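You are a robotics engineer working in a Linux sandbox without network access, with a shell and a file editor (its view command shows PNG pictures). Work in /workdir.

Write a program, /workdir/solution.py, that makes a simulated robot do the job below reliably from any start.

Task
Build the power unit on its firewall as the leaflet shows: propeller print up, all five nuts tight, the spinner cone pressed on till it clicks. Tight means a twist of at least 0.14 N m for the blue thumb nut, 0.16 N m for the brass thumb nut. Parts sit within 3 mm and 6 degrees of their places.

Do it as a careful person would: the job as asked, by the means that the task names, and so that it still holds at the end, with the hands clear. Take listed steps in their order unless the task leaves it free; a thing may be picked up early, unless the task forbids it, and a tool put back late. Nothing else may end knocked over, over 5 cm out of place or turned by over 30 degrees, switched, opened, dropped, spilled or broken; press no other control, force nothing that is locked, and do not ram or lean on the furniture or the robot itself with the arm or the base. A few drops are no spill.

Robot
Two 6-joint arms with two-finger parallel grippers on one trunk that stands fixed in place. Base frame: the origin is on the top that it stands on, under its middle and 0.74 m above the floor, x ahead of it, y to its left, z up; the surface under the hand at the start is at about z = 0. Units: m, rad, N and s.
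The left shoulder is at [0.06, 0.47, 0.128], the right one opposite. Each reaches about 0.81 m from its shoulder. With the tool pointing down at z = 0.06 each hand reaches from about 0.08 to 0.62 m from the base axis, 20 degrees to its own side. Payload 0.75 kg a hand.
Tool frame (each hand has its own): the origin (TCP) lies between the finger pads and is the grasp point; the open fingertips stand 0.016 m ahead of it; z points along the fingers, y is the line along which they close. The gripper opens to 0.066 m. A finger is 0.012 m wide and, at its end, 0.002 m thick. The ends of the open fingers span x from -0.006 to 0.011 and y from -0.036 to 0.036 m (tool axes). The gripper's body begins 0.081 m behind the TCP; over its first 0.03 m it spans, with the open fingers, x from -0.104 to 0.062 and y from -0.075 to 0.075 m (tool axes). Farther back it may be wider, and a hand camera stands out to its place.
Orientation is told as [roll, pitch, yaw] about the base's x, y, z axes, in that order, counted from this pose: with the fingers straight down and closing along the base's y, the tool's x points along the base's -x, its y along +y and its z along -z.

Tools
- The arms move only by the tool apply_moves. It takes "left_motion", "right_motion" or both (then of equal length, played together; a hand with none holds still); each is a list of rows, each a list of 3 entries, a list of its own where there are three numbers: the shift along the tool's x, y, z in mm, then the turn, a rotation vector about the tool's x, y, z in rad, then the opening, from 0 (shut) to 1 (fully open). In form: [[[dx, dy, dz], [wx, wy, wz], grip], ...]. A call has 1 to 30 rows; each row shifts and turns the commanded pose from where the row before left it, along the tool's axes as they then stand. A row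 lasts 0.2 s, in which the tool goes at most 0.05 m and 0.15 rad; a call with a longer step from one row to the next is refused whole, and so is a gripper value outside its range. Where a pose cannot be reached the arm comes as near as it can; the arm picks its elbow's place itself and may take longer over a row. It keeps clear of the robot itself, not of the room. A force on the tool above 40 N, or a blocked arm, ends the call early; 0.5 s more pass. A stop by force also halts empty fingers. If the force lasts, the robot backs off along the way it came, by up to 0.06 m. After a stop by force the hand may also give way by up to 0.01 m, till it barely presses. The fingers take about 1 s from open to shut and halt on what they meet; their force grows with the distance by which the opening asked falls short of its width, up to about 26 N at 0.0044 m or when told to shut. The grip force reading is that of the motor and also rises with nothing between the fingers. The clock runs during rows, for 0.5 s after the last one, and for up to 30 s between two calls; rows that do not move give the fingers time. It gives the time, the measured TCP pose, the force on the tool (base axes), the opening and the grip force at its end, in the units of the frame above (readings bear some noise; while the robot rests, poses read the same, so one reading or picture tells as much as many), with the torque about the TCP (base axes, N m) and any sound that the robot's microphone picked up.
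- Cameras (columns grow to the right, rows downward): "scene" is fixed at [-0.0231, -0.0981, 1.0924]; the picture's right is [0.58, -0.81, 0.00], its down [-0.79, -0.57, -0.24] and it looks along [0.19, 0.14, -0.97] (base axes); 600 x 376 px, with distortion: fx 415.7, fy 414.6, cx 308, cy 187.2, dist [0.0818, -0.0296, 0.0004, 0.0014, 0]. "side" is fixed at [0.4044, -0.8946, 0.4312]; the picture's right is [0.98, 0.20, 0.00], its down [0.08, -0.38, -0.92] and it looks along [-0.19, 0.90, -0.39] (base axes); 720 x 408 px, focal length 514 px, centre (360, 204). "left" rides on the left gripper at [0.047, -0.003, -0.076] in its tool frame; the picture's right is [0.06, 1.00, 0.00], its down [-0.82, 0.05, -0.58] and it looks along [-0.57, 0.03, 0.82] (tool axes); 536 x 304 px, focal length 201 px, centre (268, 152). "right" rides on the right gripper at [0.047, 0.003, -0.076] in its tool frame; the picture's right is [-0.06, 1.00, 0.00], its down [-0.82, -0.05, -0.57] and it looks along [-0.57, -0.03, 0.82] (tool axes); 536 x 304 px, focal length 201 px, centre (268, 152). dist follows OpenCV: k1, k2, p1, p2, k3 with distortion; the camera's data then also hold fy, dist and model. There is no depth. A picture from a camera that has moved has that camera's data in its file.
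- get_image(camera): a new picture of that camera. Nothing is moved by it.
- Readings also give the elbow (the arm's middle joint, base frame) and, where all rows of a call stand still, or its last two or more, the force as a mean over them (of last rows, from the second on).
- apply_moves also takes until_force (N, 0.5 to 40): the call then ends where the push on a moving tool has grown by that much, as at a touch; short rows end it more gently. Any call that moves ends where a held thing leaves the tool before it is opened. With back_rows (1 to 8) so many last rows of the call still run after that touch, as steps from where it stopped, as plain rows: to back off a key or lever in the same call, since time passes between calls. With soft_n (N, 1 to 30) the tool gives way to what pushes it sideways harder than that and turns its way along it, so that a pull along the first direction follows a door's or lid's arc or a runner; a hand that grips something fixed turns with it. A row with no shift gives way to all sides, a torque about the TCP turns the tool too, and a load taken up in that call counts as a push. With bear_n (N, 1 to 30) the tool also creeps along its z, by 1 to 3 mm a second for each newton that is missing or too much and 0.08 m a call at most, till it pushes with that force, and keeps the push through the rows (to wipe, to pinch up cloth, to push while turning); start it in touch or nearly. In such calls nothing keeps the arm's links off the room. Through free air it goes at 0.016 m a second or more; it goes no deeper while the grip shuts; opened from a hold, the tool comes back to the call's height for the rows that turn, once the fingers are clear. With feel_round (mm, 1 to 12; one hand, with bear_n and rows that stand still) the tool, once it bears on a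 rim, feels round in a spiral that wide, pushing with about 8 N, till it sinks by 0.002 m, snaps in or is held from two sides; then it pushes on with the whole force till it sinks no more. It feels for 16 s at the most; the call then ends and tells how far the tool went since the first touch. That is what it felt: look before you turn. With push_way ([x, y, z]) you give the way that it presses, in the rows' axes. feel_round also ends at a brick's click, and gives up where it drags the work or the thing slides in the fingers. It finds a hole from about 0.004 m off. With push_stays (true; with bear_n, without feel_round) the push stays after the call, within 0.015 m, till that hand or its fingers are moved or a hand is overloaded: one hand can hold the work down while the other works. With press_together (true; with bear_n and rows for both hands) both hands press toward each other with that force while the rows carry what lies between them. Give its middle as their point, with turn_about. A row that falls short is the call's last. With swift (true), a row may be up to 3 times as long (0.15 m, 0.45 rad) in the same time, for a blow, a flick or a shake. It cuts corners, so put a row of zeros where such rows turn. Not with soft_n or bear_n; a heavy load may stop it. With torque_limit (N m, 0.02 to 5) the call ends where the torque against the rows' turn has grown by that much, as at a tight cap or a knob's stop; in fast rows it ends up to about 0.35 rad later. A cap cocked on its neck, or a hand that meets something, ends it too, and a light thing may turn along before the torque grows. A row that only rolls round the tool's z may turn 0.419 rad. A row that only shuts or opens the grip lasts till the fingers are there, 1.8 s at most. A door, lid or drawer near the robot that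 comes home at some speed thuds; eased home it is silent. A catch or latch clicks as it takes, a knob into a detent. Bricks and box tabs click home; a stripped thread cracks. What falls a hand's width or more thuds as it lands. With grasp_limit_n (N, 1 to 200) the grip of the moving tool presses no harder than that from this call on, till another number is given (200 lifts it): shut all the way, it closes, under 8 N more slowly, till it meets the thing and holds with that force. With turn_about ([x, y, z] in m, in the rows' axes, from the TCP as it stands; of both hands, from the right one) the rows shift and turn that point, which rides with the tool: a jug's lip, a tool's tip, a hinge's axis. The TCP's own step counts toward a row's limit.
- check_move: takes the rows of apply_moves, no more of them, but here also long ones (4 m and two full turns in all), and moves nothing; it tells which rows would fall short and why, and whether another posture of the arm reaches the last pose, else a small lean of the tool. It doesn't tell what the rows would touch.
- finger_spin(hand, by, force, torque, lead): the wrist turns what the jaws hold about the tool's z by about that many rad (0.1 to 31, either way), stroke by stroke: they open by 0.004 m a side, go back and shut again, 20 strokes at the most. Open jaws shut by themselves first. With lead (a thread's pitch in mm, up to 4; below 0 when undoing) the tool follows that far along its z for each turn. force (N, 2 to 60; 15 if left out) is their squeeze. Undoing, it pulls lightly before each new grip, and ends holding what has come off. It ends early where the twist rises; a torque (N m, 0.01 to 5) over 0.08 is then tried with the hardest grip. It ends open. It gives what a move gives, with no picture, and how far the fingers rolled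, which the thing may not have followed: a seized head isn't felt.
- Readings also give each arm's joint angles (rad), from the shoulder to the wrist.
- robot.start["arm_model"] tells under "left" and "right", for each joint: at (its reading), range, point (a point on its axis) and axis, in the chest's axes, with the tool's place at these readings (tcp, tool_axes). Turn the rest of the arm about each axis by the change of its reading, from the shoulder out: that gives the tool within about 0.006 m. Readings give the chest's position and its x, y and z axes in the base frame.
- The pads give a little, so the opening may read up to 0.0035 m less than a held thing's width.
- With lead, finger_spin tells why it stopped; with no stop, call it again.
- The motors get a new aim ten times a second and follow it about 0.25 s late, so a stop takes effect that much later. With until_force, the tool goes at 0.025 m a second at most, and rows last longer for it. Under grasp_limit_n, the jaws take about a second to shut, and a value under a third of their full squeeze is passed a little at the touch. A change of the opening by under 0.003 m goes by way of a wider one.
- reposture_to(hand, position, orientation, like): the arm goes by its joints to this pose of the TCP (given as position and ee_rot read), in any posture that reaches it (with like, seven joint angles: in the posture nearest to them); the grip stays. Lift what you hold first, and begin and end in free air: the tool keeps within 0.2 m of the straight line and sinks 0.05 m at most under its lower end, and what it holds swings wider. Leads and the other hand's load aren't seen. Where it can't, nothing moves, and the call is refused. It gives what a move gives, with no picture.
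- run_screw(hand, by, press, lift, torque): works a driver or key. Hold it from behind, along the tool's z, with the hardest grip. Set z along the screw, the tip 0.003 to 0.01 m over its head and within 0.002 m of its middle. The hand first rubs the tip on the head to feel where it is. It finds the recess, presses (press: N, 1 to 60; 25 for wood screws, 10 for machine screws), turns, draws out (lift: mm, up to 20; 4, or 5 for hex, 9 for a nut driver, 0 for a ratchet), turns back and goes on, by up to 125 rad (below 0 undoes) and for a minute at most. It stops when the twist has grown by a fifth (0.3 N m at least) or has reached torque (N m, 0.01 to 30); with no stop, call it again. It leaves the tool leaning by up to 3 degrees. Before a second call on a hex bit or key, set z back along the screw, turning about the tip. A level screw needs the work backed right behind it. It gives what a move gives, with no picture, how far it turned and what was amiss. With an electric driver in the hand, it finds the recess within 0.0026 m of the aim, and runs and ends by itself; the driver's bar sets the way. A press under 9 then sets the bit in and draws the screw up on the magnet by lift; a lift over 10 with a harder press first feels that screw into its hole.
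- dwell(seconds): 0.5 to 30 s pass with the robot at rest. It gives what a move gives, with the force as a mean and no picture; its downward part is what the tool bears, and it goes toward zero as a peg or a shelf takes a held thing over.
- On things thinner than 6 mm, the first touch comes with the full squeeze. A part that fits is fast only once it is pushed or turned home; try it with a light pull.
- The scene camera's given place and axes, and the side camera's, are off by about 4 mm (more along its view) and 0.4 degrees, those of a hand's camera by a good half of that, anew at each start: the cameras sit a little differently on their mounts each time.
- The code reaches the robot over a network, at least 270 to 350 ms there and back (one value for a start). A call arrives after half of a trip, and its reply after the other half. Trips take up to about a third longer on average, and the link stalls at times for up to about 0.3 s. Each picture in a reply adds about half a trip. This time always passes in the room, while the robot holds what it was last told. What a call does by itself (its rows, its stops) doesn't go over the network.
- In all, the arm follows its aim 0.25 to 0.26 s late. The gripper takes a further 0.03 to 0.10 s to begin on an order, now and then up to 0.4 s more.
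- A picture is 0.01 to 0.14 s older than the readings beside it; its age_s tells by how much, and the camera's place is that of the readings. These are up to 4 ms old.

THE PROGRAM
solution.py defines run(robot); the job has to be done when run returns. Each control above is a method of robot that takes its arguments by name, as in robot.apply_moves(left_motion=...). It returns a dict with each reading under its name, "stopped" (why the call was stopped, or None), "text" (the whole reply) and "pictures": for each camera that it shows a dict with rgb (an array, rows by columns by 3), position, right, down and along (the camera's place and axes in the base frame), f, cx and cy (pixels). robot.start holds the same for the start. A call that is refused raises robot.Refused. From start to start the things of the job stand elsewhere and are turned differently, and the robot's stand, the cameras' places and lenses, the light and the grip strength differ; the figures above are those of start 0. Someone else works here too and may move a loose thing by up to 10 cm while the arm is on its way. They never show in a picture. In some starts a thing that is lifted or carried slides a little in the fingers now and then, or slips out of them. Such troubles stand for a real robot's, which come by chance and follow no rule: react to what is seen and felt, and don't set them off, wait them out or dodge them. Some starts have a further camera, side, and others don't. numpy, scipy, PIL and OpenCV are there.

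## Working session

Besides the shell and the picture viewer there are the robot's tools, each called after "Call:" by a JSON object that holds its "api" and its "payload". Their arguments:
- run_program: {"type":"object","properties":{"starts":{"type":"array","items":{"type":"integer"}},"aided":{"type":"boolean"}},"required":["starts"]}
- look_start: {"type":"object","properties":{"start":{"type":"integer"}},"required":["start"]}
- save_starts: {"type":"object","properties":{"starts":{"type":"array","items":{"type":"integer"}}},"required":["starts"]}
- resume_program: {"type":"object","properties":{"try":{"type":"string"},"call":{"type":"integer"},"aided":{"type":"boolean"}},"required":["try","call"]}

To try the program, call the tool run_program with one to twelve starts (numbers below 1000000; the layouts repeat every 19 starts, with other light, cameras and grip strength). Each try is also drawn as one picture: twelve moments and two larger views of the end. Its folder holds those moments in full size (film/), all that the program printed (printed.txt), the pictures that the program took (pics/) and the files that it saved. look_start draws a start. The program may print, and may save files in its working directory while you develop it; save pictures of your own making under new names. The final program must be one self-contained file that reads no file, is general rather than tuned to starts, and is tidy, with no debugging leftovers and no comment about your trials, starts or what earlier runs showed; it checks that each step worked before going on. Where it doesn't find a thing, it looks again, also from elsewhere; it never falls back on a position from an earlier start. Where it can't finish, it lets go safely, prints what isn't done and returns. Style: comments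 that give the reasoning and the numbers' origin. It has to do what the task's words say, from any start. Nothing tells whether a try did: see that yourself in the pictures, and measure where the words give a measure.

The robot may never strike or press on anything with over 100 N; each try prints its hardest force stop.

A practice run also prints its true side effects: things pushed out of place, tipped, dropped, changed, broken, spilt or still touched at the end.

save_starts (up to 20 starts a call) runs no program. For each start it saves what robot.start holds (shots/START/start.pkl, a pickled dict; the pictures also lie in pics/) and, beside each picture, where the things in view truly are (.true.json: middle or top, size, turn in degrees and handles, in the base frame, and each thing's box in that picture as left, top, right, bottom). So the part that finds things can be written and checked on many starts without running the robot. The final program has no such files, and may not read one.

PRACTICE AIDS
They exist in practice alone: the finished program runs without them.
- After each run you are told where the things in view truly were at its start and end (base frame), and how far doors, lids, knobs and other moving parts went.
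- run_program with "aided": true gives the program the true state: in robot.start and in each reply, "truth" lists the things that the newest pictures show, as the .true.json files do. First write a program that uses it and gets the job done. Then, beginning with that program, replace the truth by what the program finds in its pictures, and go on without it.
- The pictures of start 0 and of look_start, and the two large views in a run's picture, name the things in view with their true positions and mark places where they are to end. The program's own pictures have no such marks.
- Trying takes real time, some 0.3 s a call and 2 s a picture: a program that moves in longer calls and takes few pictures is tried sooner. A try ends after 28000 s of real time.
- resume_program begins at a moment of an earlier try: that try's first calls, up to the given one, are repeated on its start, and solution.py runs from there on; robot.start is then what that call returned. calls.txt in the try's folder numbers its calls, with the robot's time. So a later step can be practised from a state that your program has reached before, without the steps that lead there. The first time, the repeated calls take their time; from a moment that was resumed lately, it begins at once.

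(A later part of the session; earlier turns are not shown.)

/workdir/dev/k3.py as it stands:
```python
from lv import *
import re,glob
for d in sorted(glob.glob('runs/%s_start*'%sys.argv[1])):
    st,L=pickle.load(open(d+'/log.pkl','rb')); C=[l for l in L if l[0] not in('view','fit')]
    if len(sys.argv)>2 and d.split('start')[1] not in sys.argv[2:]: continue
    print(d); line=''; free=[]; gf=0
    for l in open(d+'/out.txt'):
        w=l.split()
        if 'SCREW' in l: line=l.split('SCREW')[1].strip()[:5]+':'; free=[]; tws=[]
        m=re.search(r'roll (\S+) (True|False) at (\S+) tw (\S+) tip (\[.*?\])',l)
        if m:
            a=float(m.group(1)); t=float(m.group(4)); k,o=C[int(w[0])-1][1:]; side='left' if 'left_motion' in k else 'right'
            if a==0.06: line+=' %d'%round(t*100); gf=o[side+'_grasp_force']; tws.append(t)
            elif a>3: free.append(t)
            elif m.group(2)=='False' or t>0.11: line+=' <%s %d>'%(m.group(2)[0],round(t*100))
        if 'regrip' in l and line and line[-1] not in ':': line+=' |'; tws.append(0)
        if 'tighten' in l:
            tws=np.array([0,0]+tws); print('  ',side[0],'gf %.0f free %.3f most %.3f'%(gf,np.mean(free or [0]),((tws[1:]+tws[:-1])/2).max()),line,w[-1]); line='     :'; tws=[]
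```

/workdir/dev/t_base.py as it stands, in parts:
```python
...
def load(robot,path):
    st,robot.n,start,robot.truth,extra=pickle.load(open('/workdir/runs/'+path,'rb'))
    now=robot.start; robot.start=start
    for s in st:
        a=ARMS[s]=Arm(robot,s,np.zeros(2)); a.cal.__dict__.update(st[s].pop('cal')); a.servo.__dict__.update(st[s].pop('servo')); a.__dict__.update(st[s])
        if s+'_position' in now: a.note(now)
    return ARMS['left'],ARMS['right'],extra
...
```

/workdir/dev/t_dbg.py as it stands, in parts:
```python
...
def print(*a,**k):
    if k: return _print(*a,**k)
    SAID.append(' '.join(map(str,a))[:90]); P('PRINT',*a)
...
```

```bash
cd /workdir && timeout 100 python3 dev/k3.py 020 2>&1 | cut -c1-220 | head -90; timeout 100 python3 dev/k4.py 020 2>&1 | cut -c1-200 | head -70
```

```text
runs/020_start115
   r gf 30 free -0.077 most 0.257 blue : 18 18 16 21 22 25 26 True
   r gf 30 free 0.013 most 0.223 blue : <T 18> | 15 14 15 16 13 21 23 20 22 22 11 22 True
   l gf 30 free 0.026 most 0.265 blue : <F -14> | 11 20 24 22 22 20 20 20 25 28 True
   l gf 30 free -0.006 most 0.242 blue : <T 13> | 19 16 17 16 13 16 16 21 27 True
   l gf 30 free -0.001 most 0.281 brass: 13 21 30 20 29 20 22 34 True
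runs/020_start117
   r gf 33 free 0.021 most 0.236 blue : <T 20> | 14 15 22 19 22 24 20 20 23 14 25 22 True
   r gf 33 free 0.032 most 0.248 blue : <T 19> | 15 21 16 22 21 24 26 True
   l gf 32 free 0.024 most 0.247 blue : <T 19> | 18 20 24 26 True
   l gf 33 free 0.047 most 0.256 blue : <F -15> | 27 24 True
   r gf 33 free 0.011 most 0.275 brass: <F -23> | 26 29 True
runs/020_start119
   r gf 33 free 0.042 most 0.258 blue : <T 22> | 18 22 24 27 True
   r gf 33 free 0.029 most 0.238 blue : <T 16> | 17 22 17 21 23 20 24 17 23 24 24 21 True
   r gf 33 free 0.022 most 0.252 blue : <T 18> | 16 22 21 25 25 True
   r gf 32 free 0.039 most 0.245 blue : <F -19> | 12 11 18 20 24 22 13 12 21 20 29 True
   r gf 33 free 0.039 most 0.273 brass: <F -18> | 29 26 True
runs/020_start120
   r gf 33 free 0.011 most 0.261 blue : <T 20> | 22 18 12 18 17 22 30 True
   r gf 34 free 0.036 most 0.248 blue : <T 19> | 16 17 14 14 21 22 24 22 28 True
   l gf 33 free 0.016 most 0.242 blue : <T 17> | 19 17 25 22 24 19 20 29 True
   l gf 33 free 0.026 most 0.259 blue : <T 13> | 20 22 14 16 19 18 23 24 27 True
   r gf 32 free -0.030 most 0.350 brass: 35 35 True
runs/020_start121
   r gf 22 free 0.031 most 0.197 blue : <T 17> | 8 11 6 15 14 10 5 13 12 16 17 16 | 7 15 15 15 19 15 10 10 6 14 16 15 | 12 11 12 15 9 13 18 21 18 17 13 8 True
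   r gf 21 free 0.031 most 0.194 blue : <T 16> | 9 10 8 7 17 11 14 12 9 13 18 20 | 13 12 10 14 15 13 9 8 2 11 9 14 | 12 10 11 8 9 11 18 20 19 10 18 11 True
   l gf 22 free 0.019 most 0.212 blue : <F -9> | 16 12 10 13 11 5 12 12 18 15 16 14 | 14 12 11 12 8 17 14 19 15 12 11 10 | 8 11 7 10 8 18 14 12 14 17 22 21 True
   l gf 23 free 0.000 most 0.179 blue : <F -11> | 9 12 11 12 17 14 16 18 18 16 20 12 | 19 14 17 12 7 10 12 13 15 16 13 10 | 16 14 15 18 15 15 14 11 7 6 11 13 True
   l gf 22 free 0.028 most 0.238 brass: <T 28> | 16 14 17 18 23 20 10 17 9 11 16 25 | 13 12 23 20 17 14 14 12 24 24 23 18 True
runs/020_start123
   r gf 33 free 0.030 most 0.248 blue : <T 12> | 10 13 22 15 24 19 27 23 True
   r gf 33 free 0.017 most 0.240 blue : <T 19> | 13 14 21 25 23 True
   r gf 33 free 0.024 most 0.247 blue : <F -11> | 26 23 True
   r gf 33 free 0.037 most 0.220 blue : <F -17> | 14 14 16 22 20 24 18 20 16 22 22 22 True
   r gf 33 free 0.018 most 0.274 brass: <F -24> | 20 15 17 21 29 26 True
runs/020_start124
   l gf 24 free 0.017 most 0.200 blue : <T 18> | 20 18 16 18 12 14 14 14 15 19 14 12 | 18 15 13 14 16 16 20 20 19 17 14 10 True
   r gf 24 free 0.035 most 0.222 blue : <T 12> | 16 15 9 12 17 19 24 21 21 16 16 8 True
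   l gf 24 free 0.034 most 0.215 blue : <T 20> | 19 18 18 20 23 19 17 19 11 12 14 20 True
   l gf 24 free 0.021 most 0.251 blue : <F -11> | 10 19 17 14 16 18 13 18 19 26 25 True
   l gf 24 free 0.004 most 0.309 brass: 23 12 10 14 23 24 20 15 15 20 29 33 True
runs/020_start128
   r gf 20 free 0.030 most 0.191 blue : <T 11> | 9 17 13 14 12 14 11 19 16 17 18 19 | 15 17 20 15 13 14 11 10 11 17 11 17 | 16 16 11 11 11 13 18 20 15 12 13 11 True
   r gf 20 free 0.030 most 0.195 blue : <T 12> | 12 17 15 13 12 12 14 18 19 19 14 15 | 18 17 17 11 12 9 9 9 13 16 15 18 | 9 18 16 10 16 20 19 16 13 7 10 13 True
   l gf 20 free 0.025 most 0.208 blue : <F -10> | 16 17 20 17 10 11 13 12 19 17 16 15 | 16 16 16 12 13 10 19 16 14 16 11 10 | 15 14 14 12 17 16 15 15 12 18 20 22 True
   l gf 20 free 0.020 most 0.191 blue : <T 15> | 9 8 14 11 12 23 13 11 8 15 19 19 | 15 11 14 20 16 16 14 8 11 10 14 12 | 11 15 12 14 14 10 17 16 17 16 15 14 True
   r gf 20 free 0.036 most 0.239 brass: <F -12> | 24 21 17 14 22 23 24 18 11 10 14 15 True
runs/020_start129
   l gf 29 free 0.013 most 0.241 blue : <T 18> | 20 18 18 18 13 24 23 25 True
   l gf 29 free 0.035 most 0.249 blue : <T 21> | 15 19 26 20 28 22 True
   l gf 29 free 0.016 most 0.258 blue : <T 12> | 14 20 19 27 25 True
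   l gf 29 free 0.016 most 0.216 blue : <T 14> | 15 15 16 12 10 15 20 22 21 22 18 11 True
   l gf 29 free -0.023 most 0.273 brass: 17 23 24 30 True
runs/020_start130
   r gf 22 free 0.011 most 0.213 blue : <T 17> | 14 14 14 11 5 7 11 14 13 13 12 12 | 14 12 11 15 11 18 20 15 12 12 9 9 | 6 6 6 15 8 11 8 14 15 21 22 18 True
   r gf 22 free 0.019 most 0.197 blue : <F -12> | 15 11 12 15 13 13 14 17 18 8 14 10 | 22 17 16 14 9 13 12 15 16 12 11 14 True
   l gf 22 free 0.007 most 0.188 blue : <T 20> | 12 14 8 16 15 18 14 22 15 9 9 5 | 15 10 8 11 14 14 12 10 10 16 18 16 | 14 16 16 18 11 10 11 8 17 17 19 16 True
   l gf 22 free 0.036 most 0.213 blue : 12 11 5 9 9 12 9 9 13 10 18 14 | 10 11 12 20 13 10 14 15 8 10 14 17 | 7 13 14 12 15 10 13 17 24 18 15 12 True
   r gf 22 free 0.018 most 0.234 brass: <T 28> | 12 18 21 25 22 16 12 7 13 15 23 22 True
runs/020_start134
runs/020_start140
   r gf 32 free 0.076 most 0.252 blue : <F -22> | 27 24 True
   r gf 33 free 0.032 most 0.244 blue : <T 18> | 24 25 True
   l gf 33 free 0.021 most 0.248 blue : <T 18> | 19 25 25 True
   l gf 33 free 0.015 most 0.261 blue : <F -9> | 17 16 20 25 28 True
   l gf 33 free 0.026 most 0.291 brass: <F -25> | 22 22 29 30 True
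start115 gf 30 bl 200 most 0.08 | bl 182 most 0.26 | bl  18 most 0.22 | bl  36 most 0.27 | bl  18 most 0.24 | br 354 most 0.28
start117 gf 33 bl  21 most 0.24 | bl  19 most 0.25 | bl  21 most 0.25 | bl  39 most 0.26 | br 249 most 0.28
start119 gf 33 bl  19 most 0.26 | bl  22 most 0.24 | bl  19 most 0.25 | bl  64 most 0.25 | br  10 most 0.27
start120 gf 32 bl  20 most 0.26 | bl  21 most 0.25 | bl  80 most 0.24 | bl  79 most 0.26 | br  15 most 0.35
start121 gf 22 bl  19 most 0.20 | bl  32 most 0.19 | bl 340 most 0.21 | bl  19 most 0.18 | bl   6 most 0.18 | br 351 most 0.24
start123 gf 33 bl  18 most 0.25 | bl  17 most 0.24 | bl  38 most 0.25 | bl  37 most 0.22 | br  51 most 0.27
start124 gf 24 bl  40 most 0.20 | bl  76 most 0.22 | bl  18 most 0.22 | bl  37 most 0.25 | br 351 most 0.31
start128 gf 20 bl  18 most 0.19 | bl  34 most 0.20 | bl  88 most 0.21 | bl  19 most 0.19 | br   4 most 0.24
start129 gf 29 bl 174 most 0.24 | bl  79 most 0.25 | bl  20 most 0.26 | bl  77 most 0.22 | br 355 most 0.27
start130 gf 22 bl  76 most 0.21 | bl  79 most 0.20 | bl  20 most 0.19 | bl  34 most 0.21 | br   5 most 0.23
start134  
start140 gf 33 bl   0 most 0.00 | bl 298 most 0.25 | bl  17 most 0.24 | bl  17 most 0.25 | bl  20 most 0.26 | br 328 most 0.29
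```

```bash
cd /workdir && cat dev/k4.py; python3 - <<'E'
import json,glob,numpy as np
rows=[]
for d in sorted(glob.glob('shots/*'),key=lambda s:int(s.split('/')[1])):
    fs=glob.glob(d+'/**/*.true.json',recursive=True)
    seen={}
    for f in fs:
        j=json.load(open(f))
        items=j if isinstance(j,list) else j.get('things',j)
        for it in items:
            p=it.get('middle') or it.get('top') or it.get('position')
            if p is None: 
                p=[v for k,v in it.items() if isinstance(v,list) and len(v)==3][0]
            seen[(it['name'],tuple(np.round(p,3)))]=p
    k=[(n,p) for (n,_),p in seen.items() if any(w in n for w in('spacer','nut','motor','spinner','propeller'))]
    P=np.array([p for n,p in k])
    print(d,len(k),'x %.3f..%.3f y %.3f..%.3f'%(P[:,0].min(),P[:,0].max(),P[:,1].min(),P[:,1].max()), k[P[:,0].argmin()])
print(items[0])
E
```

```text
from lv import *
import re,glob
rows=[]
for d in sorted(sum([glob.glob('runs/%s_start*'%a) for a in sys.argv[1:]],[])):
    st,L=pickle.load(open(d+'/log.pkl','rb')); C=[l for l in L if l[0] not in('view','fit')]
    V=[l[2] for l in L if l[0]=='view' and l[2].get('truth')]
    s=np.r_[[t for t in st['truth'] if 'stand' in t['name']][0]['centre'][:2],0]
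    eps=[]
    for l in open(d+'/out.txt'):
        w=l.split()
        if 'SCREW' in l: eps.append(dict(n=int(w[0]),name=w[4],xy=np.array(eval(l[l.index('['):]))[:2]*MM,tw=[0,0],gf=0,end=int(w[0])))
        m=re.search(r'roll 0.06 \S+ at \S+ tw (\S+)',l)
        if m and eps:
            k,o=C[int(w[0])-1][1:]; side='left' if 'left_motion' in k else 'right'
            eps[-1]['tw'].append(float(m.group(1))); eps[-1]['gf']=o[side+'_grasp_force']; eps[-1]['end']=int(w[0])
    out=[]
    for e in eps:
        def at(v):
            c=[t for t in v['truth'] if e['name'] in t['name'] and length((np.array(t['centre'])-s)[:2]-e['xy'])<0.006]
            return c[0] if c else None
        b=[at(v) for v in V if v['n']<e['n']+8 and at(v)]; a=[at(v) for v in V if v['n']>e['end'] and at(v)]
        tw=np.array(e['tw'])
        if a and b: out.append('%s %3d most %.2f'%(e['name'][:2],(b[-1]['yaw']-a[0]['yaw'])%360,((tw[1:]+tw[:-1])/2).max())); 
    print(d[-8:],'gf %.0f'%eps[-1]['gf'] if eps else '',' | '.join(out))
shots/0 14 x 0.017..0.436 y -0.380..0.372 ('spinner cone', [0.017, -0.271, 0.019])
shots/1 14 x 0.167..0.519 y -0.399..0.422 ('motor spacer', [0.167, 0.084, 0.013])
shots/2 14 x 0.126..0.450 y -0.458..0.343 ('motor spacer', [0.126, 0.198, 0.013])
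shots/3 14 x 0.146..0.467 y -0.426..0.387 ('motor spacer', [0.146, 0.159, 0.025])
shots/4 14 x 0.133..0.486 y -0.427..0.443 ('blue thumb nut', [0.133, 0.334, 0.009])
shots/5 14 x 0.045..0.511 y -0.390..0.403 ('spinner cone', [0.045, -0.302, 0.019])
shots/6 14 x 0.114..0.432 y -0.360..0.443 ('electric motor', [0.114, 0.047, 0.047])
shots/7 14 x 0.167..0.475 y -0.255..0.428 ('blue thumb nut', [0.167, 0.289, 0.006])
shots/8 14 x 0.148..0.411 y -0.432..0.396 ('motor spacer', [0.148, 0.279, 0.025])
shots/9 14 x 0.162..0.518 y -0.502..0.348 ('electric motor', [0.162, 0.053, 0.047])
shots/10 14 x 0.001..0.485 y -0.461..0.478 ('spinner cone', [0.001, -0.142, 0.019])
shots/11 14 x 0.165..0.513 y -0.312..0.460 ('motor spacer', [0.165, 0.268, 0.025])
shots/12 14 x 0.167..0.551 y -0.487..0.348 ('blue thumb nut', [0.167, 0.267, 0.006])
shots/13 14 x 0.067..0.532 y -0.170..0.498 ('spinner cone', [0.067, -0.068, 0.019])
shots/14 14 x 0.196..0.473 y -0.445..0.399 ('motor spacer', [0.196, -0.067, 0.025])
shots/15 14 x 0.173..0.520 y -0.170..0.419 ('motor spacer', [0.173, 0.214, 0.006])
shots/16 14 x 0.120..0.483 y -0.571..0.427 ('motor spacer', [0.12, 0.104, 0.013])
shots/17 14 x 0.219..0.501 y -0.457..0.344 ('brass thumb nut', [0.219, -0.087, 0.018])
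shots/18 14 x 0.182..0.470 y -0.414..0.372 ('motor spacer', [0.182, -0.012, 0.013])
{'name': 'motor spacer', 'centre': [0.182, -0.012, 0.013], 'size': [0.013, 0.013, 0.025], 'yaw': -135.0, 'tilt': 0, 'foot_top_z': [0.0, 0.025]}
```

```bash
cd /workdir && grep -n "PRINT\|>>\|RECOVER\|HUNT\|hunted\|SURVEY" runs/020_start*/out.txt | grep -v start134 | cut -c1-260
```

```text
runs/020_start115/out.txt:7:28 61 2 SURVEY ['motor', 'cone', 'propeller']
runs/020_start115/out.txt:450:338 670 33    >>  stopped in row 11 (right hand): the held thing left the tool
runs/020_start115/out.txt:523:427 781 33 PRINT the fingers slip on a blue nut; trying again
runs/020_start115/out.txt:548:471 853 34    >>  stopped in row 13 (right hand): the torque grew by the amount asked
runs/020_start115/out.txt:636:641 1160 38    >>  stopped in row 6 (left hand): the torque grew by the amount asked
runs/020_start115/out.txt:861:940 1742 53    >>  stopped in row 11 (left hand): the torque grew by the amount asked
runs/020_start115/out.txt:909:984 1820 54    >>  heard: snap
runs/020_start115/out.txt:916:988 1829 54 PRINT The power unit is built.
runs/020_start117/out.txt:5:28 63 2 SURVEY ['motor', 'cone', 'propeller']
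runs/020_start117/out.txt:609:604 1198 40    >>  stopped in row 8 (left hand): the torque grew by the amount asked
runs/020_start117/out.txt:785:815 1608 48    >>  stopped in row 7 (right hand): the torque grew by the amount asked
runs/020_start117/out.txt:821:849 1678 49    >>  heard: snap
runs/020_start117/out.txt:827:853 1687 49 PRINT The power unit is built.
runs/020_start119/out.txt:8:28 63 2 SURVEY ['motor', 'cone', 'propeller']
runs/020_start119/out.txt:175:62 137 15 SURVEY ['spacer']
runs/020_start119/out.txt:870:709 1393 55    >>  stopped in row 9 (right hand): the torque grew by the amount asked
runs/020_start119/out.txt:1037:899 1730 61    >>  stopped in row 5 (right hand): the torque grew by the amount asked
runs/020_start119/out.txt:1102:955 1845 64    >>  heard: snap
runs/020_start119/out.txt:1108:959 1853 64 PRINT The power unit is built.
runs/020_start120/out.txt:6:28 63 2 SURVEY ['motor', 'cone', 'propeller']
runs/020_start120/out.txt:727:788 1599 56    >>  stopped in row 11 (right hand): the torque grew by the amount asked
runs/020_start120/out.txt:760:818 1654 58    >>  heard: snap
runs/020_start120/out.txt:766:822 1663 58 PRINT The power unit is built.
runs/020_start121/out.txt:5:28 62 3 SURVEY ['motor', 'cone', 'propeller']
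runs/020_start121/out.txt:607:605 1115 36    >>  stopped in row 10 (left hand): the torque grew by the amount asked
runs/020_start121/out.txt:731:788 1384 38 PRINT the fingers slip on a blue nut; trying again
runs/020_start121/out.txt:737:810 1432 39    >>  stopped in row 7 (left hand): the torque grew by the amount asked
runs/020_start121/out.txt:1020:1131 2008 55    >>  heard: snap
runs/020_start121/out.txt:1026:1135 2017 55 PRINT The power unit is built.
runs/020_start123/out.txt:8:28 61 2 SURVEY ['motor', 'cone', 'propeller']
runs/020_start123/out.txt:576:541 1072 47    >>  stopped in row 9 (right hand): the torque grew by the amount asked
runs/020_start123/out.txt:639:655 1262 49    >>  stopped in row 7 (right hand): the torque grew by the amount asked
runs/020_start123/out.txt:792:824 1566 55    >>  stopped in row 8 (right hand): the torque grew by the amount asked
runs/020_start123/out.txt:853:875 1666 59    >>  heard: snap
runs/020_start123/out.txt:860:880 1676 59 PRINT The power unit is built.
runs/020_start124/out.txt:5:28 62 2 SURVEY ['motor', 'cone', 'propeller']
runs/020_start124/out.txt:144:61 129 14 SURVEY ['blue nut']
runs/020_start124/out.txt:670:683 1324 42    >>  stopped in row 10 (left hand): the torque grew by the amount asked
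runs/020_start124/out.txt:843:883 1694 53    >>  stopped in row 11 (left hand): the torque grew by the amount asked
runs/020_start124/out.txt:886:929 1784 57 PRINT no clear way for the right arm; trying again
runs/020_start124/out.txt:887:929 1784 57   RECOVER 0.0479
runs/020_start124/out.txt:921:959 1857 59    >>  heard: snap
runs/020_start124/out.txt:927:963 1866 60 PRINT The power unit is built.
runs/020_start128/out.txt:8:28 63 3 SURVEY ['motor', 'cone', 'propeller']
runs/020_start128/out.txt:336:228 478 27 PRINT the blue nut has been moved; trying again
runs/020_start128/out.txt:337:228 478 27   RECOVER 0.0381
runs/020_start128/out.txt:353:236 501 29   HUNT blue nut (array([-0.02984532,  0.24298619,  0.0178559 ]),) {'surveys': 0}
runs/020_start128/out.txt:361:236 501 29   hunted True at [-17.3, 304.5, 17.9] tilt 0.0 ERR [0.7, -0.5, -0.1] true tilt 0
runs/020_start128/out.txt:657:661 1246 42    >>  stopped in row 7 (left hand): the torque grew by the amount asked
runs/020_start128/out.txt:941:1029 1872 53    >>  stopped in row 5 (right hand): the torque grew by the amount asked
runs/020_start128/out.txt:991:1084 1975 55    >>  heard: snap
runs/020_start128/out.txt:997:1088 1985 56 PRINT The power unit is built.
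runs/020_start129/out.txt:8:28 61 2 SURVEY ['motor', 'cone', 'propeller']
runs/020_start129/out.txt:817:816 1569 52    >>  stopped in row 11 (left hand): the torque grew by the amount asked
runs/020_start129/out.txt:879:873 1681 56    >>  heard: snap
runs/020_start129/out.txt:885:877 1689 56 PRINT The power unit is built.
runs/020_start130/out.txt:7:28 62 2 SURVEY ['motor', 'cone', 'propeller']
runs/020_start130/out.txt:164:61 128 15 SURVEY ['cone', 'spacer']
runs/020_start130/out.txt:303:172 396 25 PRINT the spacer has been moved; trying again
runs/020_start130/out.txt:304:172 396 25   RECOVER 0.0309
runs/020_start130/out.txt:314:179 417 26   HUNT spacer (array([-0.19576337, -0.20196669,  0.01249302]),) {'surveys': 0}
runs/020_start130/out.txt:319:179 417 26   hunted True at [-218.2, -118.8, 12.5] tilt 0.0 ERR [0.8, 0.2, -0.5] true tilt 0
runs/020_start130/out.txt:602:521 1054 43    >>  stopped in row 7 (right hand): the torque grew by the amount asked
runs/020_start130/out.txt:1028:1058 1972 59    >>  heard: snap
runs/020_start130/out.txt:1034:1062 1981 59 PRINT The power unit is built.
runs/020_start140/out.txt:6:28 62 2 SURVEY ['motor', 'cone', 'propeller']
runs/020_start140/out.txt:268:165 355 25   HUNT motor (array([0.07841352, 0.18092794, 0.05095398]),) {'surveys': 0}
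runs/020_start140/out.txt:275:165 355 27   hunted True at [59.1, 270.6, 51.1] tilt 0.1 yaw 16.1 ERR [0.1, -0.4, 0.1] true tilt 0 dyaw 0.1
runs/020_start140/out.txt:468:358 722 38 PRINT the fingers don't hold the blue nut; trying again
runs/020_start140/out.txt:476:382 780 39    >>  stopped in row 8 (right hand): the torque grew by the amount asked
runs/020_start140/out.txt:577:602 1189 44    >>  stopped in row 10 (left hand): the torque grew by the amount asked
runs/020_start140/out.txt:756:816 1619 59    >>  stopped in row 6 (left hand): the torque grew by the amount asked
runs/020_start140/out.txt:794:852 1685 60    >>  heard: snap
runs/020_start140/out.txt:800:856 1694 60 PRINT The power unit is built.
```

```bash
cd /workdir && sed -n 436,560p runs/020_start115/out.txt | grep -v "fit gauge" | cut -c1-170
```

```text
310 619 33      glide to z 77.0 off [-0.1, -0.5, -3.4] F [-1.6, -3.0, -3.2]
311 620 33      glide to z 77.0 off [-0.1, -0.4, -1.1] F [-5.3, -8.1, -4.2]
313 622 33     regrip z 68.00 off [0.0, -0.2, -0.5] 0.0182
314 627 33      roll 5.59 True at 2.79 tw 0.011 tip [0.3, -0.5, -0.6] F [-8.9, -12.5, -3.4] 0.0182
317 630 33      glide to z 76.3 off [-0.1, -0.5, -6.9] F [10.8, 12.7, 2.3]
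318 632 33      glide to z 76.3 off [0.6, 0.1, 1.4] F [-6.3, -9.2, -4.6]
321 638 33      glide to z 76.3 off [1.1, -0.2, -1.6] F [8.5, 10.9, 2.6]
322 639 33      glide to z 76.3 off [0.6, -0.2, 0.0] F [-5.0, -8.1, -3.9]
324 641 33     regrip z 67.29 off [0.7, 0.2, 0.8] 0.0178
325 645 33      roll 5.60 True at 2.79 tw 0.061 tip [0.7, 0.0, 1.0] F [-3.9, -5.7, -1.0] 0.0182
330 654 33     regrip z 66.58 off [0.4, 0.1, -0.3] 0.0178
331 657 33      roll 5.60 True at 2.80 tw 0.034 tip [0.6, 0.0, -0.1] F [-0.5, -1.0, 0.1] 0.0182
335 665 33      glide to z 74.9 off [0.5, -0.7, -1.0] F [4.4, 6.0, -1.4]
337 667 33     regrip z 65.87 off [0.4, 0.0, 3.9] 0.0182
338 670 33    >>  stopped in row 11 (right hand): the held thing left the tool
338 670 33      roll 5.59 False at 0.91 tw 0.046 tip [0.7, -1.4, 6.7] F [-6.4, -9.4, -3.0] 0.0
340 673 33      glide to z 74.4 off [1.8, 0.1, -0.5] F [6.1, 7.6, 2.3]
341 674 33      glide to z 74.4 off [-1.0, -0.5, -1.3] F [-5.6, -8.6, -4.5]
344 678 33      glide to z 74.4 off [0.5, 0.5, 2.1] F [-4.1, -5.3, 1.1]
345 679 33      glide to z 74.4 off [0.1, 0.6, 1.3] F [2.9, 5.3, 2.6]
346 681 33      glide to z 74.4 off [-0.6, -0.1, -1.4] F [-7.5, -10.7, -2.9]
347 682 33      glide to z 74.4 off [-0.5, -0.0, -1.2] F [-6.8, -9.1, -2.6]
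349 684 33     regrip z 65.39 off [0.3, -0.1, 2.2] 0.0182
350 686 33      roll 0.06 True at -0.25 tw 0.022 tip [0.4, -0.1, 2.2] F [4.8, 3.9, 3.0] 0.0182
351 687 33      roll 0.06 True at -0.19 tw 0.046 tip [0.4, -0.0, 2.2] F [9.5, 11.5, 8.7] 0.0182
352 688 33      roll 0.06 True at -0.12 tw 0.009 tip [0.3, -0.3, 2.2] F [-9.4, -14.1, -3.9] 0.0182
353 690 33      roll 0.06 True at -0.06 tw 0.060 tip [0.2, -0.3, 2.1] F [-5.3, -7.6, -1.8] 0.0182
354 691 33      roll 0.06 True at -0.01 tw 0.083 tip [0.4, -0.0, 2.1] F [5.5, 7.5, 3.9] 0.0182
355 692 33      roll 0.06 True at 0.06 tw 0.069 tip [0.4, 0.1, 2.1] F [8.7, 11.3, 8.2] 0.0182
356 693 33      roll 0.06 True at 0.12 tw 0.014 tip [0.2, -0.1, 2.0] F [1.0, -0.1, 0.3] 0.0182
357 695 33      roll 0.06 True at 0.17 tw 0.074 tip [0.3, -0.2, 2.1] F [-3.7, -5.0, -0.7] 0.0182
358 696 33      roll 0.06 True at 0.24 tw 0.049 tip [0.4, 0.0, 2.1] F [7.1, 7.9, 5.5] 0.0182
359 697 33      roll 0.06 True at 0.30 tw 0.031 tip [0.3, 0.0, 2.1] F [-0.3, -2.9, -0.1] 0.0182
360 698 33      roll 0.06 True at 0.35 tw 0.069 tip [0.4, -0.1, 2.4] F [2.9, 3.3, 2.1] 0.0182
361 700 33      roll 0.06 True at 0.42 tw 0.099 tip [0.4, -0.0, 2.4] F [3.3, 2.9, 3.9] 0.0182
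363 702 33      glide to z 74.4 off [-0.0, 0.7, 1.6] F [8.4, 11.2, 1.5]
366 706 33      glide to z 74.4 off [0.2, -0.3, -0.7] F [3.8, 4.5, 2.4]
368 708 33      glide to z 74.4 off [-0.1, -0.6, -4.5] F [7.6, 9.7, 1.8]
369 710 33      glide to z 74.4 off [-0.2, -0.4, -1.9] F [-7.6, -9.6, -3.5]
370 711 33      glide to z 74.4 off [-0.1, -0.1, -1.5] F [-5.6, -8.2, -3.2]
371 712 33      glide to z 74.4 off [0.7, 0.9, 1.7] F [-8.8, -10.9, -3.5]
373 715 33      glide to z 74.4 off [0.4, 0.8, -2.5] F [7.1, 10.6, 3.0]
374 716 33      glide to z 74.4 off [0.6, 1.1, 2.7] F [-6.6, -8.8, -3.3]
375 717 33      glide to z 74.4 off [0.4, 1.4, 1.4] F [6.6, 10.2, 2.6]
376 718 33      glide to z 74.4 off [0.3, 1.1, 1.5] F [2.5, 2.6, 0.3]
378 721 33      glide to z 74.4 off [0.4, 1.4, -0.4] F [8.6, 10.9, 3.2]
379 722 33      glide to z 74.4 off [0.0, 0.6, 2.8] F [-1.1, -1.5, -1.9]
380 724 33      glide to z 74.4 off [-0.2, 0.3, -2.1] F [9.1, 11.7, 1.8]
381 725 33      glide to z 74.4 off [-0.8, -0.5, -0.9] F [-3.8, -5.4, -3.4]
383 727 33     regrip z 65.39 off [0.4, -0.8, -0.5] 0.0185
384 728 33      roll 0.06 True at -0.54 tw 0.028 tip [0.4, -0.7, -0.4] F [8.2, 10.1, 8.0] 0.0185
385 730 33      roll 0.06 True at -0.48 tw 0.062 tip [0.2, -0.9, -0.4] F [-3.1, -4.7, -0.2] 0.0185
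386 731 33      roll 0.06 True at -0.43 tw 0.022 tip [0.2, -0.9, -0.3] F [-4.0, -5.5, 0.1] 0.0185
387 732 33      roll 0.06 True at -0.36 tw 0.062 tip [0.1, -0.9, -0.4] F [-3.6, -5.8, 0.0] 0.0185
388 733 33      roll 0.06 True at -0.31 tw 0.048 tip [0.0, -0.9, -0.4] F [-5.9, -9.1, -2.9] 0.0185
389 734 33      roll 0.06 True at -0.24 tw 0.059 tip [0.1, -0.8, -0.4] F [-1.9, -3.5, -0.4] 0.0185
390 736 33      roll 0.06 True at -0.19 tw 0.076 tip [0.2, -0.5, -0.3] F [5.4, 5.9, 1.4] 0.0185
391 737 33      roll 0.06 True at -0.13 tw 0.022 tip [0.1, -0.5, -0.3] F [3.8, 4.9, -0.1] 0.0185
392 738 33      roll 0.06 True at -0.06 tw 0.070 tip [0.1, -0.5, -0.3] F [-2.2, -4.8, 0.9] 0.0185
393 739 33      roll 0.06 True at -0.01 tw 0.059 tip [0.1, -0.5, -0.3] F [-2.7, -4.2, 0.5] 0.0185
394 741 33      roll 0.06 True at 0.05 tw 0.054 tip [0.1, -0.3, -0.2] F [7.2, 8.3, 0.9] 0.0185
395 742 33      roll 0.06 True at 0.12 tw 0.018 tip [-0.0, -0.3, -0.2] F [4.5, 5.5, 1.1] 0.0185
397 744 33      glide to z 74.4 off [-0.9, -0.7, -4.3] F [6.0, 8.0, -1.5]
398 746 33      glide to z 74.4 off [-0.8, -0.4, 0.3] F [-3.7, -5.6, -2.9]
401 749 33      glide to z 74.4 off [-0.9, 0.1, 0.9] F [-9.5, -12.1, -2.2]
403 751 33      glide to z 74.4 off [-0.0, 1.3, 1.4] F [5.6, 8.4, 2.9]
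404 752 33      glide to z 74.4 off [-0.2, 0.4, -0.6] F [4.0, 5.8, 0.8]
406 755 33      glide to z 74.4 off [0.7, 1.7, 4.3] F [4.5, 7.3, 3.3]
407 756 33      glide to z 74.4 off [0.3, 1.0, -0.1] F [5.0, 8.8, 3.0]
408 758 33      glide to z 74.4 off [-0.0, 0.5, -0.2] F [-3.4, -4.5, -2.1]
410 760 33      glide to z 74.4 off [0.2, 0.2, -0.9] F [5.7, 9.6, 3.4]
412 762 33      glide to z 74.4 off [0.8, 0.9, 0.8] F [7.0, 9.0, 2.7]
413 764 33      glide to z 74.4 off [-0.4, -0.5, -2.1] F [9.7, 11.5, 2.0]
414 765 33      glide to z 74.4 off [0.1, -0.1, -0.3] F [-6.7, -8.7, -4.0]
415 766 33     regrip z 65.39 off [0.5, -0.1, 0.0] 0.0182
416 767 33      roll 0.06 True at 0.05 tw 0.035 tip [0.5, -0.2, -0.0] F [-4.5, -5.4, 0.8] 0.0182
417 768 33      roll 0.06 True at 0.11 tw 0.055 tip [0.3, -0.1, 0.1] F [-3.4, -4.9, 0.0] 0.0182
418 770 33      roll 0.06 True at 0.17 tw 0.090 tip [0.2, -0.1, 0.1] F [-5.0, -8.1, -0.1] 0.0182
419 771 33      roll 0.06 True at 0.22 tw 0.061 tip [0.3, -0.1, 0.1] F [-4.0, -5.0, 1.2] 0.0182
420 772 33      roll 0.06 True at 0.29 tw 0.035 tip [0.3, 0.0, 0.1] F [-2.2, -3.1, 0.0] 0.0182
421 773 33      roll 0.06 True at 0.35 tw 0.029 tip [0.4, 0.1, 0.1] F [7.8, 11.2, 8.2] 0.0182
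422 775 33      roll 0.06 True at 0.41 tw 0.086 tip [0.3, -0.1, 0.1] F [-9.6, -12.1, -1.4] 0.0182
423 776 33      roll 0.06 True at 0.47 tw 0.061 tip [0.4, -0.1, 0.1] F [-8.7, -11.4, -1.4] 0.0182
424 777 33      roll 0.06 True at 0.53 tw 0.027 tip [0.4, 0.1, -0.1] F [8.2, 12.3, 6.2] 0.0182
425 778 33      roll 0.06 True at 0.59 tw 0.039 tip [0.3, -0.1, -0.1] F [-8.1, -11.1, -1.8] 0.0182
426 780 33      roll 0.06 True at 0.65 tw 0.084 tip [0.4, -0.1, -0.1] F [-9.1, -13.8, -3.3] 0.0182
427 781 33      roll 0.06 True at 0.71 tw 0.053 tip [0.2, -0.1, 0.0] F [-11.8, -15.1, -3.8] 0.0182
427 781 33 PRINT the fingers slip on a blue nut; trying again
430 784 34   stand [0.1, 0.0, 0.0] ([0.0, 0.0], 0.0)
430 784 34 SCREW blue nut [37.2, -37.2, 65.4]
434 792 34      glide to z 78.4 off [0.9, -0.6, -0.2] F [13.3, 17.9, 1.9]
435 794 34      glide to z 74.4 off [0.4, -0.6, -0.4] F [12.8, 16.8, 2.1]
439 800 34      glide to z 74.4 off [0.3, -0.4, -2.6] F [9.6, 11.2, 2.0]
440 801 34      glide to z 74.4 off [-0.2, -1.0, -2.4] F [-3.5, -5.1, -3.3]
441 802 34      glide to z 74.4 off [0.2, -0.0, 1.7] F [-4.9, -7.7, -3.7]
442 803 34      glide to z 74.4 off [-0.2, -0.1, -1.2] F [9.0, 11.5, 1.7]
444 805 34     regrip z 65.39 off [-0.2, -0.2, -1.2] 0.0182
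445 809 34      roll 5.60 True at 2.78 tw 0.007 tip [0.1, -0.5, -1.7] F [4.2, 7.2, 1.0] 0.0185
449 817 34      glide to z 73.7 off [0.6, -0.5, -2.3] F [8.0, 11.5, 2.3]
450 818 34      glide to z 73.7 off [0.3, -0.9, -2.2] F [0.8, -1.1, -1.7]
451 820 34      glide to z 73.7 off [0.5, -0.6, 3.5] F [-7.3, -11.4, -3.4]
452 821 34      glide to z 73.7 off [0.6, 0.1, 0.9] F [6.7, 9.5, 2.6]
454 823 34     regrip z 64.68 off [0.6, 0.2, 0.4] 0.0185
455 827 34      roll 5.59 True at 2.78 tw 0.038 tip [0.2, 0.2, 0.9] F [-10.0, -14.7, -4.9] 0.0182
459 834 34      glide to z 73.0 off [-0.1, -0.4, -1.2] F [8.7, 12.4, 3.1]
461 837 34      glide to z 73.0 off [-0.3, -0.9, -0.3] F [-4.9, -6.1, -3.9]
463 839 34      glide to z 73.0 off [0.1, 0.2, -3.6] F [7.8, 9.6, 3.6]
464 840 34      glide to z 73.0 off [-0.1, -0.3, 0.5] F [-8.2, -10.4, -3.0]
466 843 34      glide to z 73.0 off [0.5, 0.7, 0.9] F [7.5, 7.6, 3.3]
468 846 34      glide to z 73.0 off [-0.6, -0.6, -7.1] F [8.4, 10.8, 2.5]
469 848 34      glide to z 73.0 off [0.0, -0.0, -1.0] F [-7.1, -9.5, -3.1]
470 849 34     regrip z 63.97 off [0.3, 0.2, -0.6] 0.0182
471 853 34    >>  stopped in row 13 (right hand): the torque grew by the amount asked
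471 853 34      roll 5.35 False at 1.94 tw -0.277 tip [0.1, 0.2, -0.9] F [-2.9, -4.2, -0.6] 0.0182
473 856 34      glide to z 72.4 off [-0.5, -0.8, -5.4] F [7.9, 10.7, 3.1]
474 857 34      glide to z 72.4 off [-0.6, -1.1, 1.4] F [-3.8, -4.5, -2.9]
477 862 34      glide to z 72.4 off [0.1, -0.9, 0.1] F [-6.7, -9.3, 0.4]
479 864 34     regrip z 63.37 off [-0.2, -1.0, 0.4] 0.0182
480 865 34      roll 0.06 True at -0.26 tw 0.176 tip [-0.3, -1.1, 0.4] F [-3.7, -7.1, 0.1] 0.0182
481 866 34      roll 0.06 True at -0.20 tw 0.180 tip [-0.6, -1.5, 0.5] F [-9.5, -15.0, -4.4] 0.0182
482 868 34      roll 0.06 True at -0.13 tw 0.156 tip [-0.7, -1.3, 0.5] F [8.2, 10.4, 6.3] 0.0182
483 869 34      roll 0.06 True at -0.08 tw 0.213 tip [-0.8, -1.4, 0.6] F [-10.5, -15.9, -4.7] 0.0182
484 871 34      roll 0.06 True at -0.02 tw 0.225 tip [-0.7, -1.1, 0.8] F [3.3, 3.1, 3.1] 0.0182
485 872 34      roll 0.06 True at 0.04 tw 0.248 tip [-0.8, -1.2, 0.8] F [-6.6, -11.8, -0.4] 0.0185
486 873 34      roll 0.06 True at 0.10 tw 0.265 tip [-0.8, -1.1, 1.0] F [-6.6, -11.5, -0.8] 0.0185
```

```bash
cd /workdir && sed -n 445,480p runs/020_start140/out.txt | grep -v "fit gauge" | cut -c1-170; echo; sed -n 866,927p runs/020_start124/out.txt | grep -v "fit gauge" | cut -c1-190
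```

```text
315 646 37      glide to z 75.6 off [-0.5, 0.2, -1.5] F [7.1, 9.7, 2.9]
319 653 37     regrip z 66.58 off [-0.0, -0.1, 1.3] 0.0182
320 657 37      roll 5.59 True at 2.79 tw 0.036 tip [-0.4, -1.0, 2.0] F [-0.9, -2.1, 0.2] 0.0182
323 661 37      glide to z 74.9 off [-0.4, -0.6, -2.6] F [8.8, 12.5, 2.3]
324 662 37      glide to z 74.9 off [0.2, 0.1, 0.9] F [-6.3, -8.0, -2.9]
327 668 37      glide to z 74.9 off [0.1, 0.9, 1.5] F [7.6, 10.7, 3.1]
328 669 37      glide to z 74.9 off [0.0, 0.6, 1.2] F [8.2, 12.1, 3.1]
330 671 37     regrip z 65.87 off [0.1, 0.1, 2.4] 0.0182
331 676 37      roll 5.60 True at 2.79 tw 0.041 tip [-0.0, 0.5, 2.4] F [8.3, 11.6, 7.5] 0.0182
333 678 37      glide to z 74.2 off [0.3, 1.1, 5.6] F [6.2, 7.2, 2.4]
334 680 37      glide to z 74.2 off [-0.7, -0.5, -2.0] F [6.5, 8.3, 0.8]
335 681 37      glide to z 74.2 off [-0.1, -0.1, -0.5] F [-3.7, -3.4, -2.4]
339 688 37     regrip z 65.16 off [-0.8, -0.5, -0.6] 0.0182
340 692 37      roll 5.58 True at 2.79 tw 0.030 tip [-0.4, -0.9, -0.3] F [4.0, 8.2, 2.2] 0.0182
344 700 37      glide to z 73.4 off [-0.2, 0.1, 1.9] F [2.0, 2.9, 1.2]
345 701 37      glide to z 73.4 off [-0.4, -0.3, -1.5] F [8.2, 10.4, 3.2]
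346 702 38      glide to z 73.4 off [-0.4, -0.3, -1.4] F [-3.1, -4.1, -2.7]
347 703 38      glide to z 73.4 off [-0.3, -0.3, -1.1] F [-0.4, 0.6, -1.3]
349 706 38     regrip z 64.45 off [-0.5, -0.3, 1.1] 0.0182
350 710 38      roll 5.60 True at 2.78 tw 0.022 tip [-0.3, -0.6, 1.9] F [-5.2, -7.4, 0.2] 0.0182
352 712 38      glide to z 72.7 off [0.8, 0.7, 4.9] F [-7.2, -8.6, -3.0]
353 714 38      glide to z 72.7 off [0.5, 0.8, 0.1] F [9.2, 11.0, 2.2]
356 720 38      glide to z 72.7 off [0.4, 0.3, 1.3] F [8.4, 11.4, 3.2]
358 722 38 PRINT the fingers don't hold the blue nut; trying again
368 747 38   stand [-0.1, 0.2, -0.0] ([0.0, 0.0], 0.0)
368 747 38 SCREW blue nut [37.2, -37.2, 63.7]
373 762 39      glide to z 76.7 off [-0.1, 0.1, -1.0] F [12.9, 18.6, 2.5]
374 763 39      glide to z 72.7 off [0.0, 0.1, -0.7] F [12.8, 18.3, 1.8]
379 770 39     regrip z 63.74 off [-0.7, -0.6, -0.7] 0.0182
380 774 39      roll 3.49 True at 0.70 tw 0.076 tip [0.1, -0.1, 1.0] F [-9.2, -14.2, -5.4] 0.0182
381 776 39      roll 1.00 True at 1.70 tw 0.076 tip [0.1, -0.6, 0.8] F [9.6, 10.5, 6.0] 0.0182
382 780 39    >>  stopped in row 8 (right hand): the torque grew by the amount asked
382 780 39      roll 1.00 False at 2.44 tw -0.216 tip [-0.3, -1.3, 0.4] F [-4.9, -8.0, 0.0] 0.0182
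384 783 39      glide to z 72.1 off [1.0, 0.9, 3.5] F [-10.2, -14.7, -2.9]
385 784 39      glide to z 72.1 off [1.1, 1.2, 3.5] F [0.1, 1.4, 2.8]
386 785 39      glide to z 72.1 off [0.5, 0.9, 1.4] F [3.6, 5.5, 3.1]

916 1746 54    state propeller at [0.0, 0.0, 112.5] tilt 0.0 yaw 90.2 ERR [0.0, 0.0, 0.5] true tilt 0 dyaw 0.2
916 1746 54 STEP cone
916 1746 54 INSPECT cone
920 1760 55   inspected at [-325.8, -181.9, 18.7] tilt 118.4 yaw 114.8 ERR [0.2, 0.1, -0.3] true tilt 118 dyaw -3.2
920 1760 56   plan ASIDE right cost 5.2 lean 60/45 goal [-130.4, -21.9, 17.6] tilt 13 q [1.56, 0.83, 0.78, -0.7, 1.88, -1.1]
924 1774 56    look right False [-1.  -1.7  0.4] [-0.05 -0.1  -0.01]
924 1774 56      fit take [0.54] merit 17 d [1.6, -0.2, 0.9] [-0.6, 1.0, -0.0]
925 1777 56      glide to z 30.0 off [-0.1, 0.6, 0.8] F [0.9, 1.1, 3.3]
926 1778 56      glide to z 24.0 off [-0.6, 0.4, 1.2] F [0.6, 1.2, 2.2]
927 1779 56      glide to z 24.0 off [0.0, 0.5, -0.1] F [-2.4, -6.8, 2.4]
929 1784 56   taken opening 0.0479 pinch [2.3, 0.0, 12.3]
929 1784 57 PRINT no clear way for the right arm; trying again
929 1784 57   RECOVER 0.0479
932 1794 57   gauged at [-225.2, -24.7, 134.1] tilt 17.6 yaw -157.1 ERR [0.8, 0.3, 0.1] true tilt 17 dyaw 5.9 bias [-0.1, 0.0, 1.1]
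934 1799 57      glide to z 24.9 off [0.3, -0.5, -0.8] F [0.3, -2.2, 2.7]
935 1801 57      bear 2  8.0 off [0.2, 0.6, -3.5] F [0.3, -1.8, 4.9]
937 1805 57   put down
937 1805 57 INSPECT cone
939 1811 58    look right True [-1.2 -0.2 -0.2] [-0.19 -0.03 -0.02]
941 1816 58    look right True [-0.7 -1.3  0. ] [-0.06 -0.21 -0.01]
941 1816 59   inspected at [-224.5, -23.8, 27.0] tilt 0.0 yaw 11.8 ERR [0.5, 0.2, -1.0] true tilt 0 dyaw -2.2
941 1816 59   plan direct left cost 1.5 lean 12/12 goal [0.0, 0.0, 107.0] tilt 0 q [0.94, 0.38, 1.22, 0.17, 1.39, 2.54]
945 1831 59      fit take [0.37] merit 7 d [-0.2, -0.3, 0.1] [-0.1, 0.2, 0.0]
946 1833 59      glide to z 22.0 off [0.2, -0.1, 0.6] F [0.2, -0.7, 3.0]
947 1835 59      glide to z 16.0 off [0.1, 0.1, -0.2] F [0.6, -1.3, 3.8]
949 1840 59   taken opening 0.048 pinch [3.2, 0.0, 10.6]
951 1844 59   gauged at [-2.2, -2.0, 181.5] tilt 0.4 yaw 89.9 ERR [-0.2, 0.0, -0.5] true tilt 0 dyaw -2.1 bias [0.6, -0.3, -0.1]
953 1848 59      glide to z 144.0 off [-1.5, 0.2, -1.7] F [0.7, -0.1, 3.0]
954 1849 59      glide to z 141.0 off [-0.8, 0.6, -1.6] F [-5.9, 6.8, -2.7]
955 1850 59      glide to z 139.0 off [-0.0, -0.6, -1.7] F [-6.8, 8.5, -2.9]
956 1851 59      glide to z 139.0 off [-0.2, -0.3, -0.5] F [-5.6, 7.2, -2.6]
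957 1853 59      glide to z 131.0 off [-0.1, 0.2, 0.3] F [2.9, -3.9, 2.7]
958 1855 59      glide to z 112.0 off [0.6, -0.0, 1.3] F [0.6, -0.3, 3.9]
959 1857 59    >>  heard: snap
959 1857 59      bear 6  9.3 off [0.5, -1.4, -4.1] F [1.1, -0.6, 8.3]
959 1857 59   pressed True [0.5, -1.4, 0.9]
962 1861 60      fit on_pin [0.44] merit 14 d [0.5, -0.8, -0.5] [-0.6, -0.3, -0.1]
962 1861 60   on_pin at [0.0, 0.0, 134.0] tilt 0.0 yaw 90.0 ERR [0.0, 0.0, -1.0] true tilt 0 dyaw -3.0 
962 1861 60    state propeller at [0.0, 0.0, 112.5] tilt 0.0 yaw 90.2 ERR [0.0, 0.0, 0.5] true tilt 0 dyaw 0.2
963 1866 60 PRINT The power unit is built.
```

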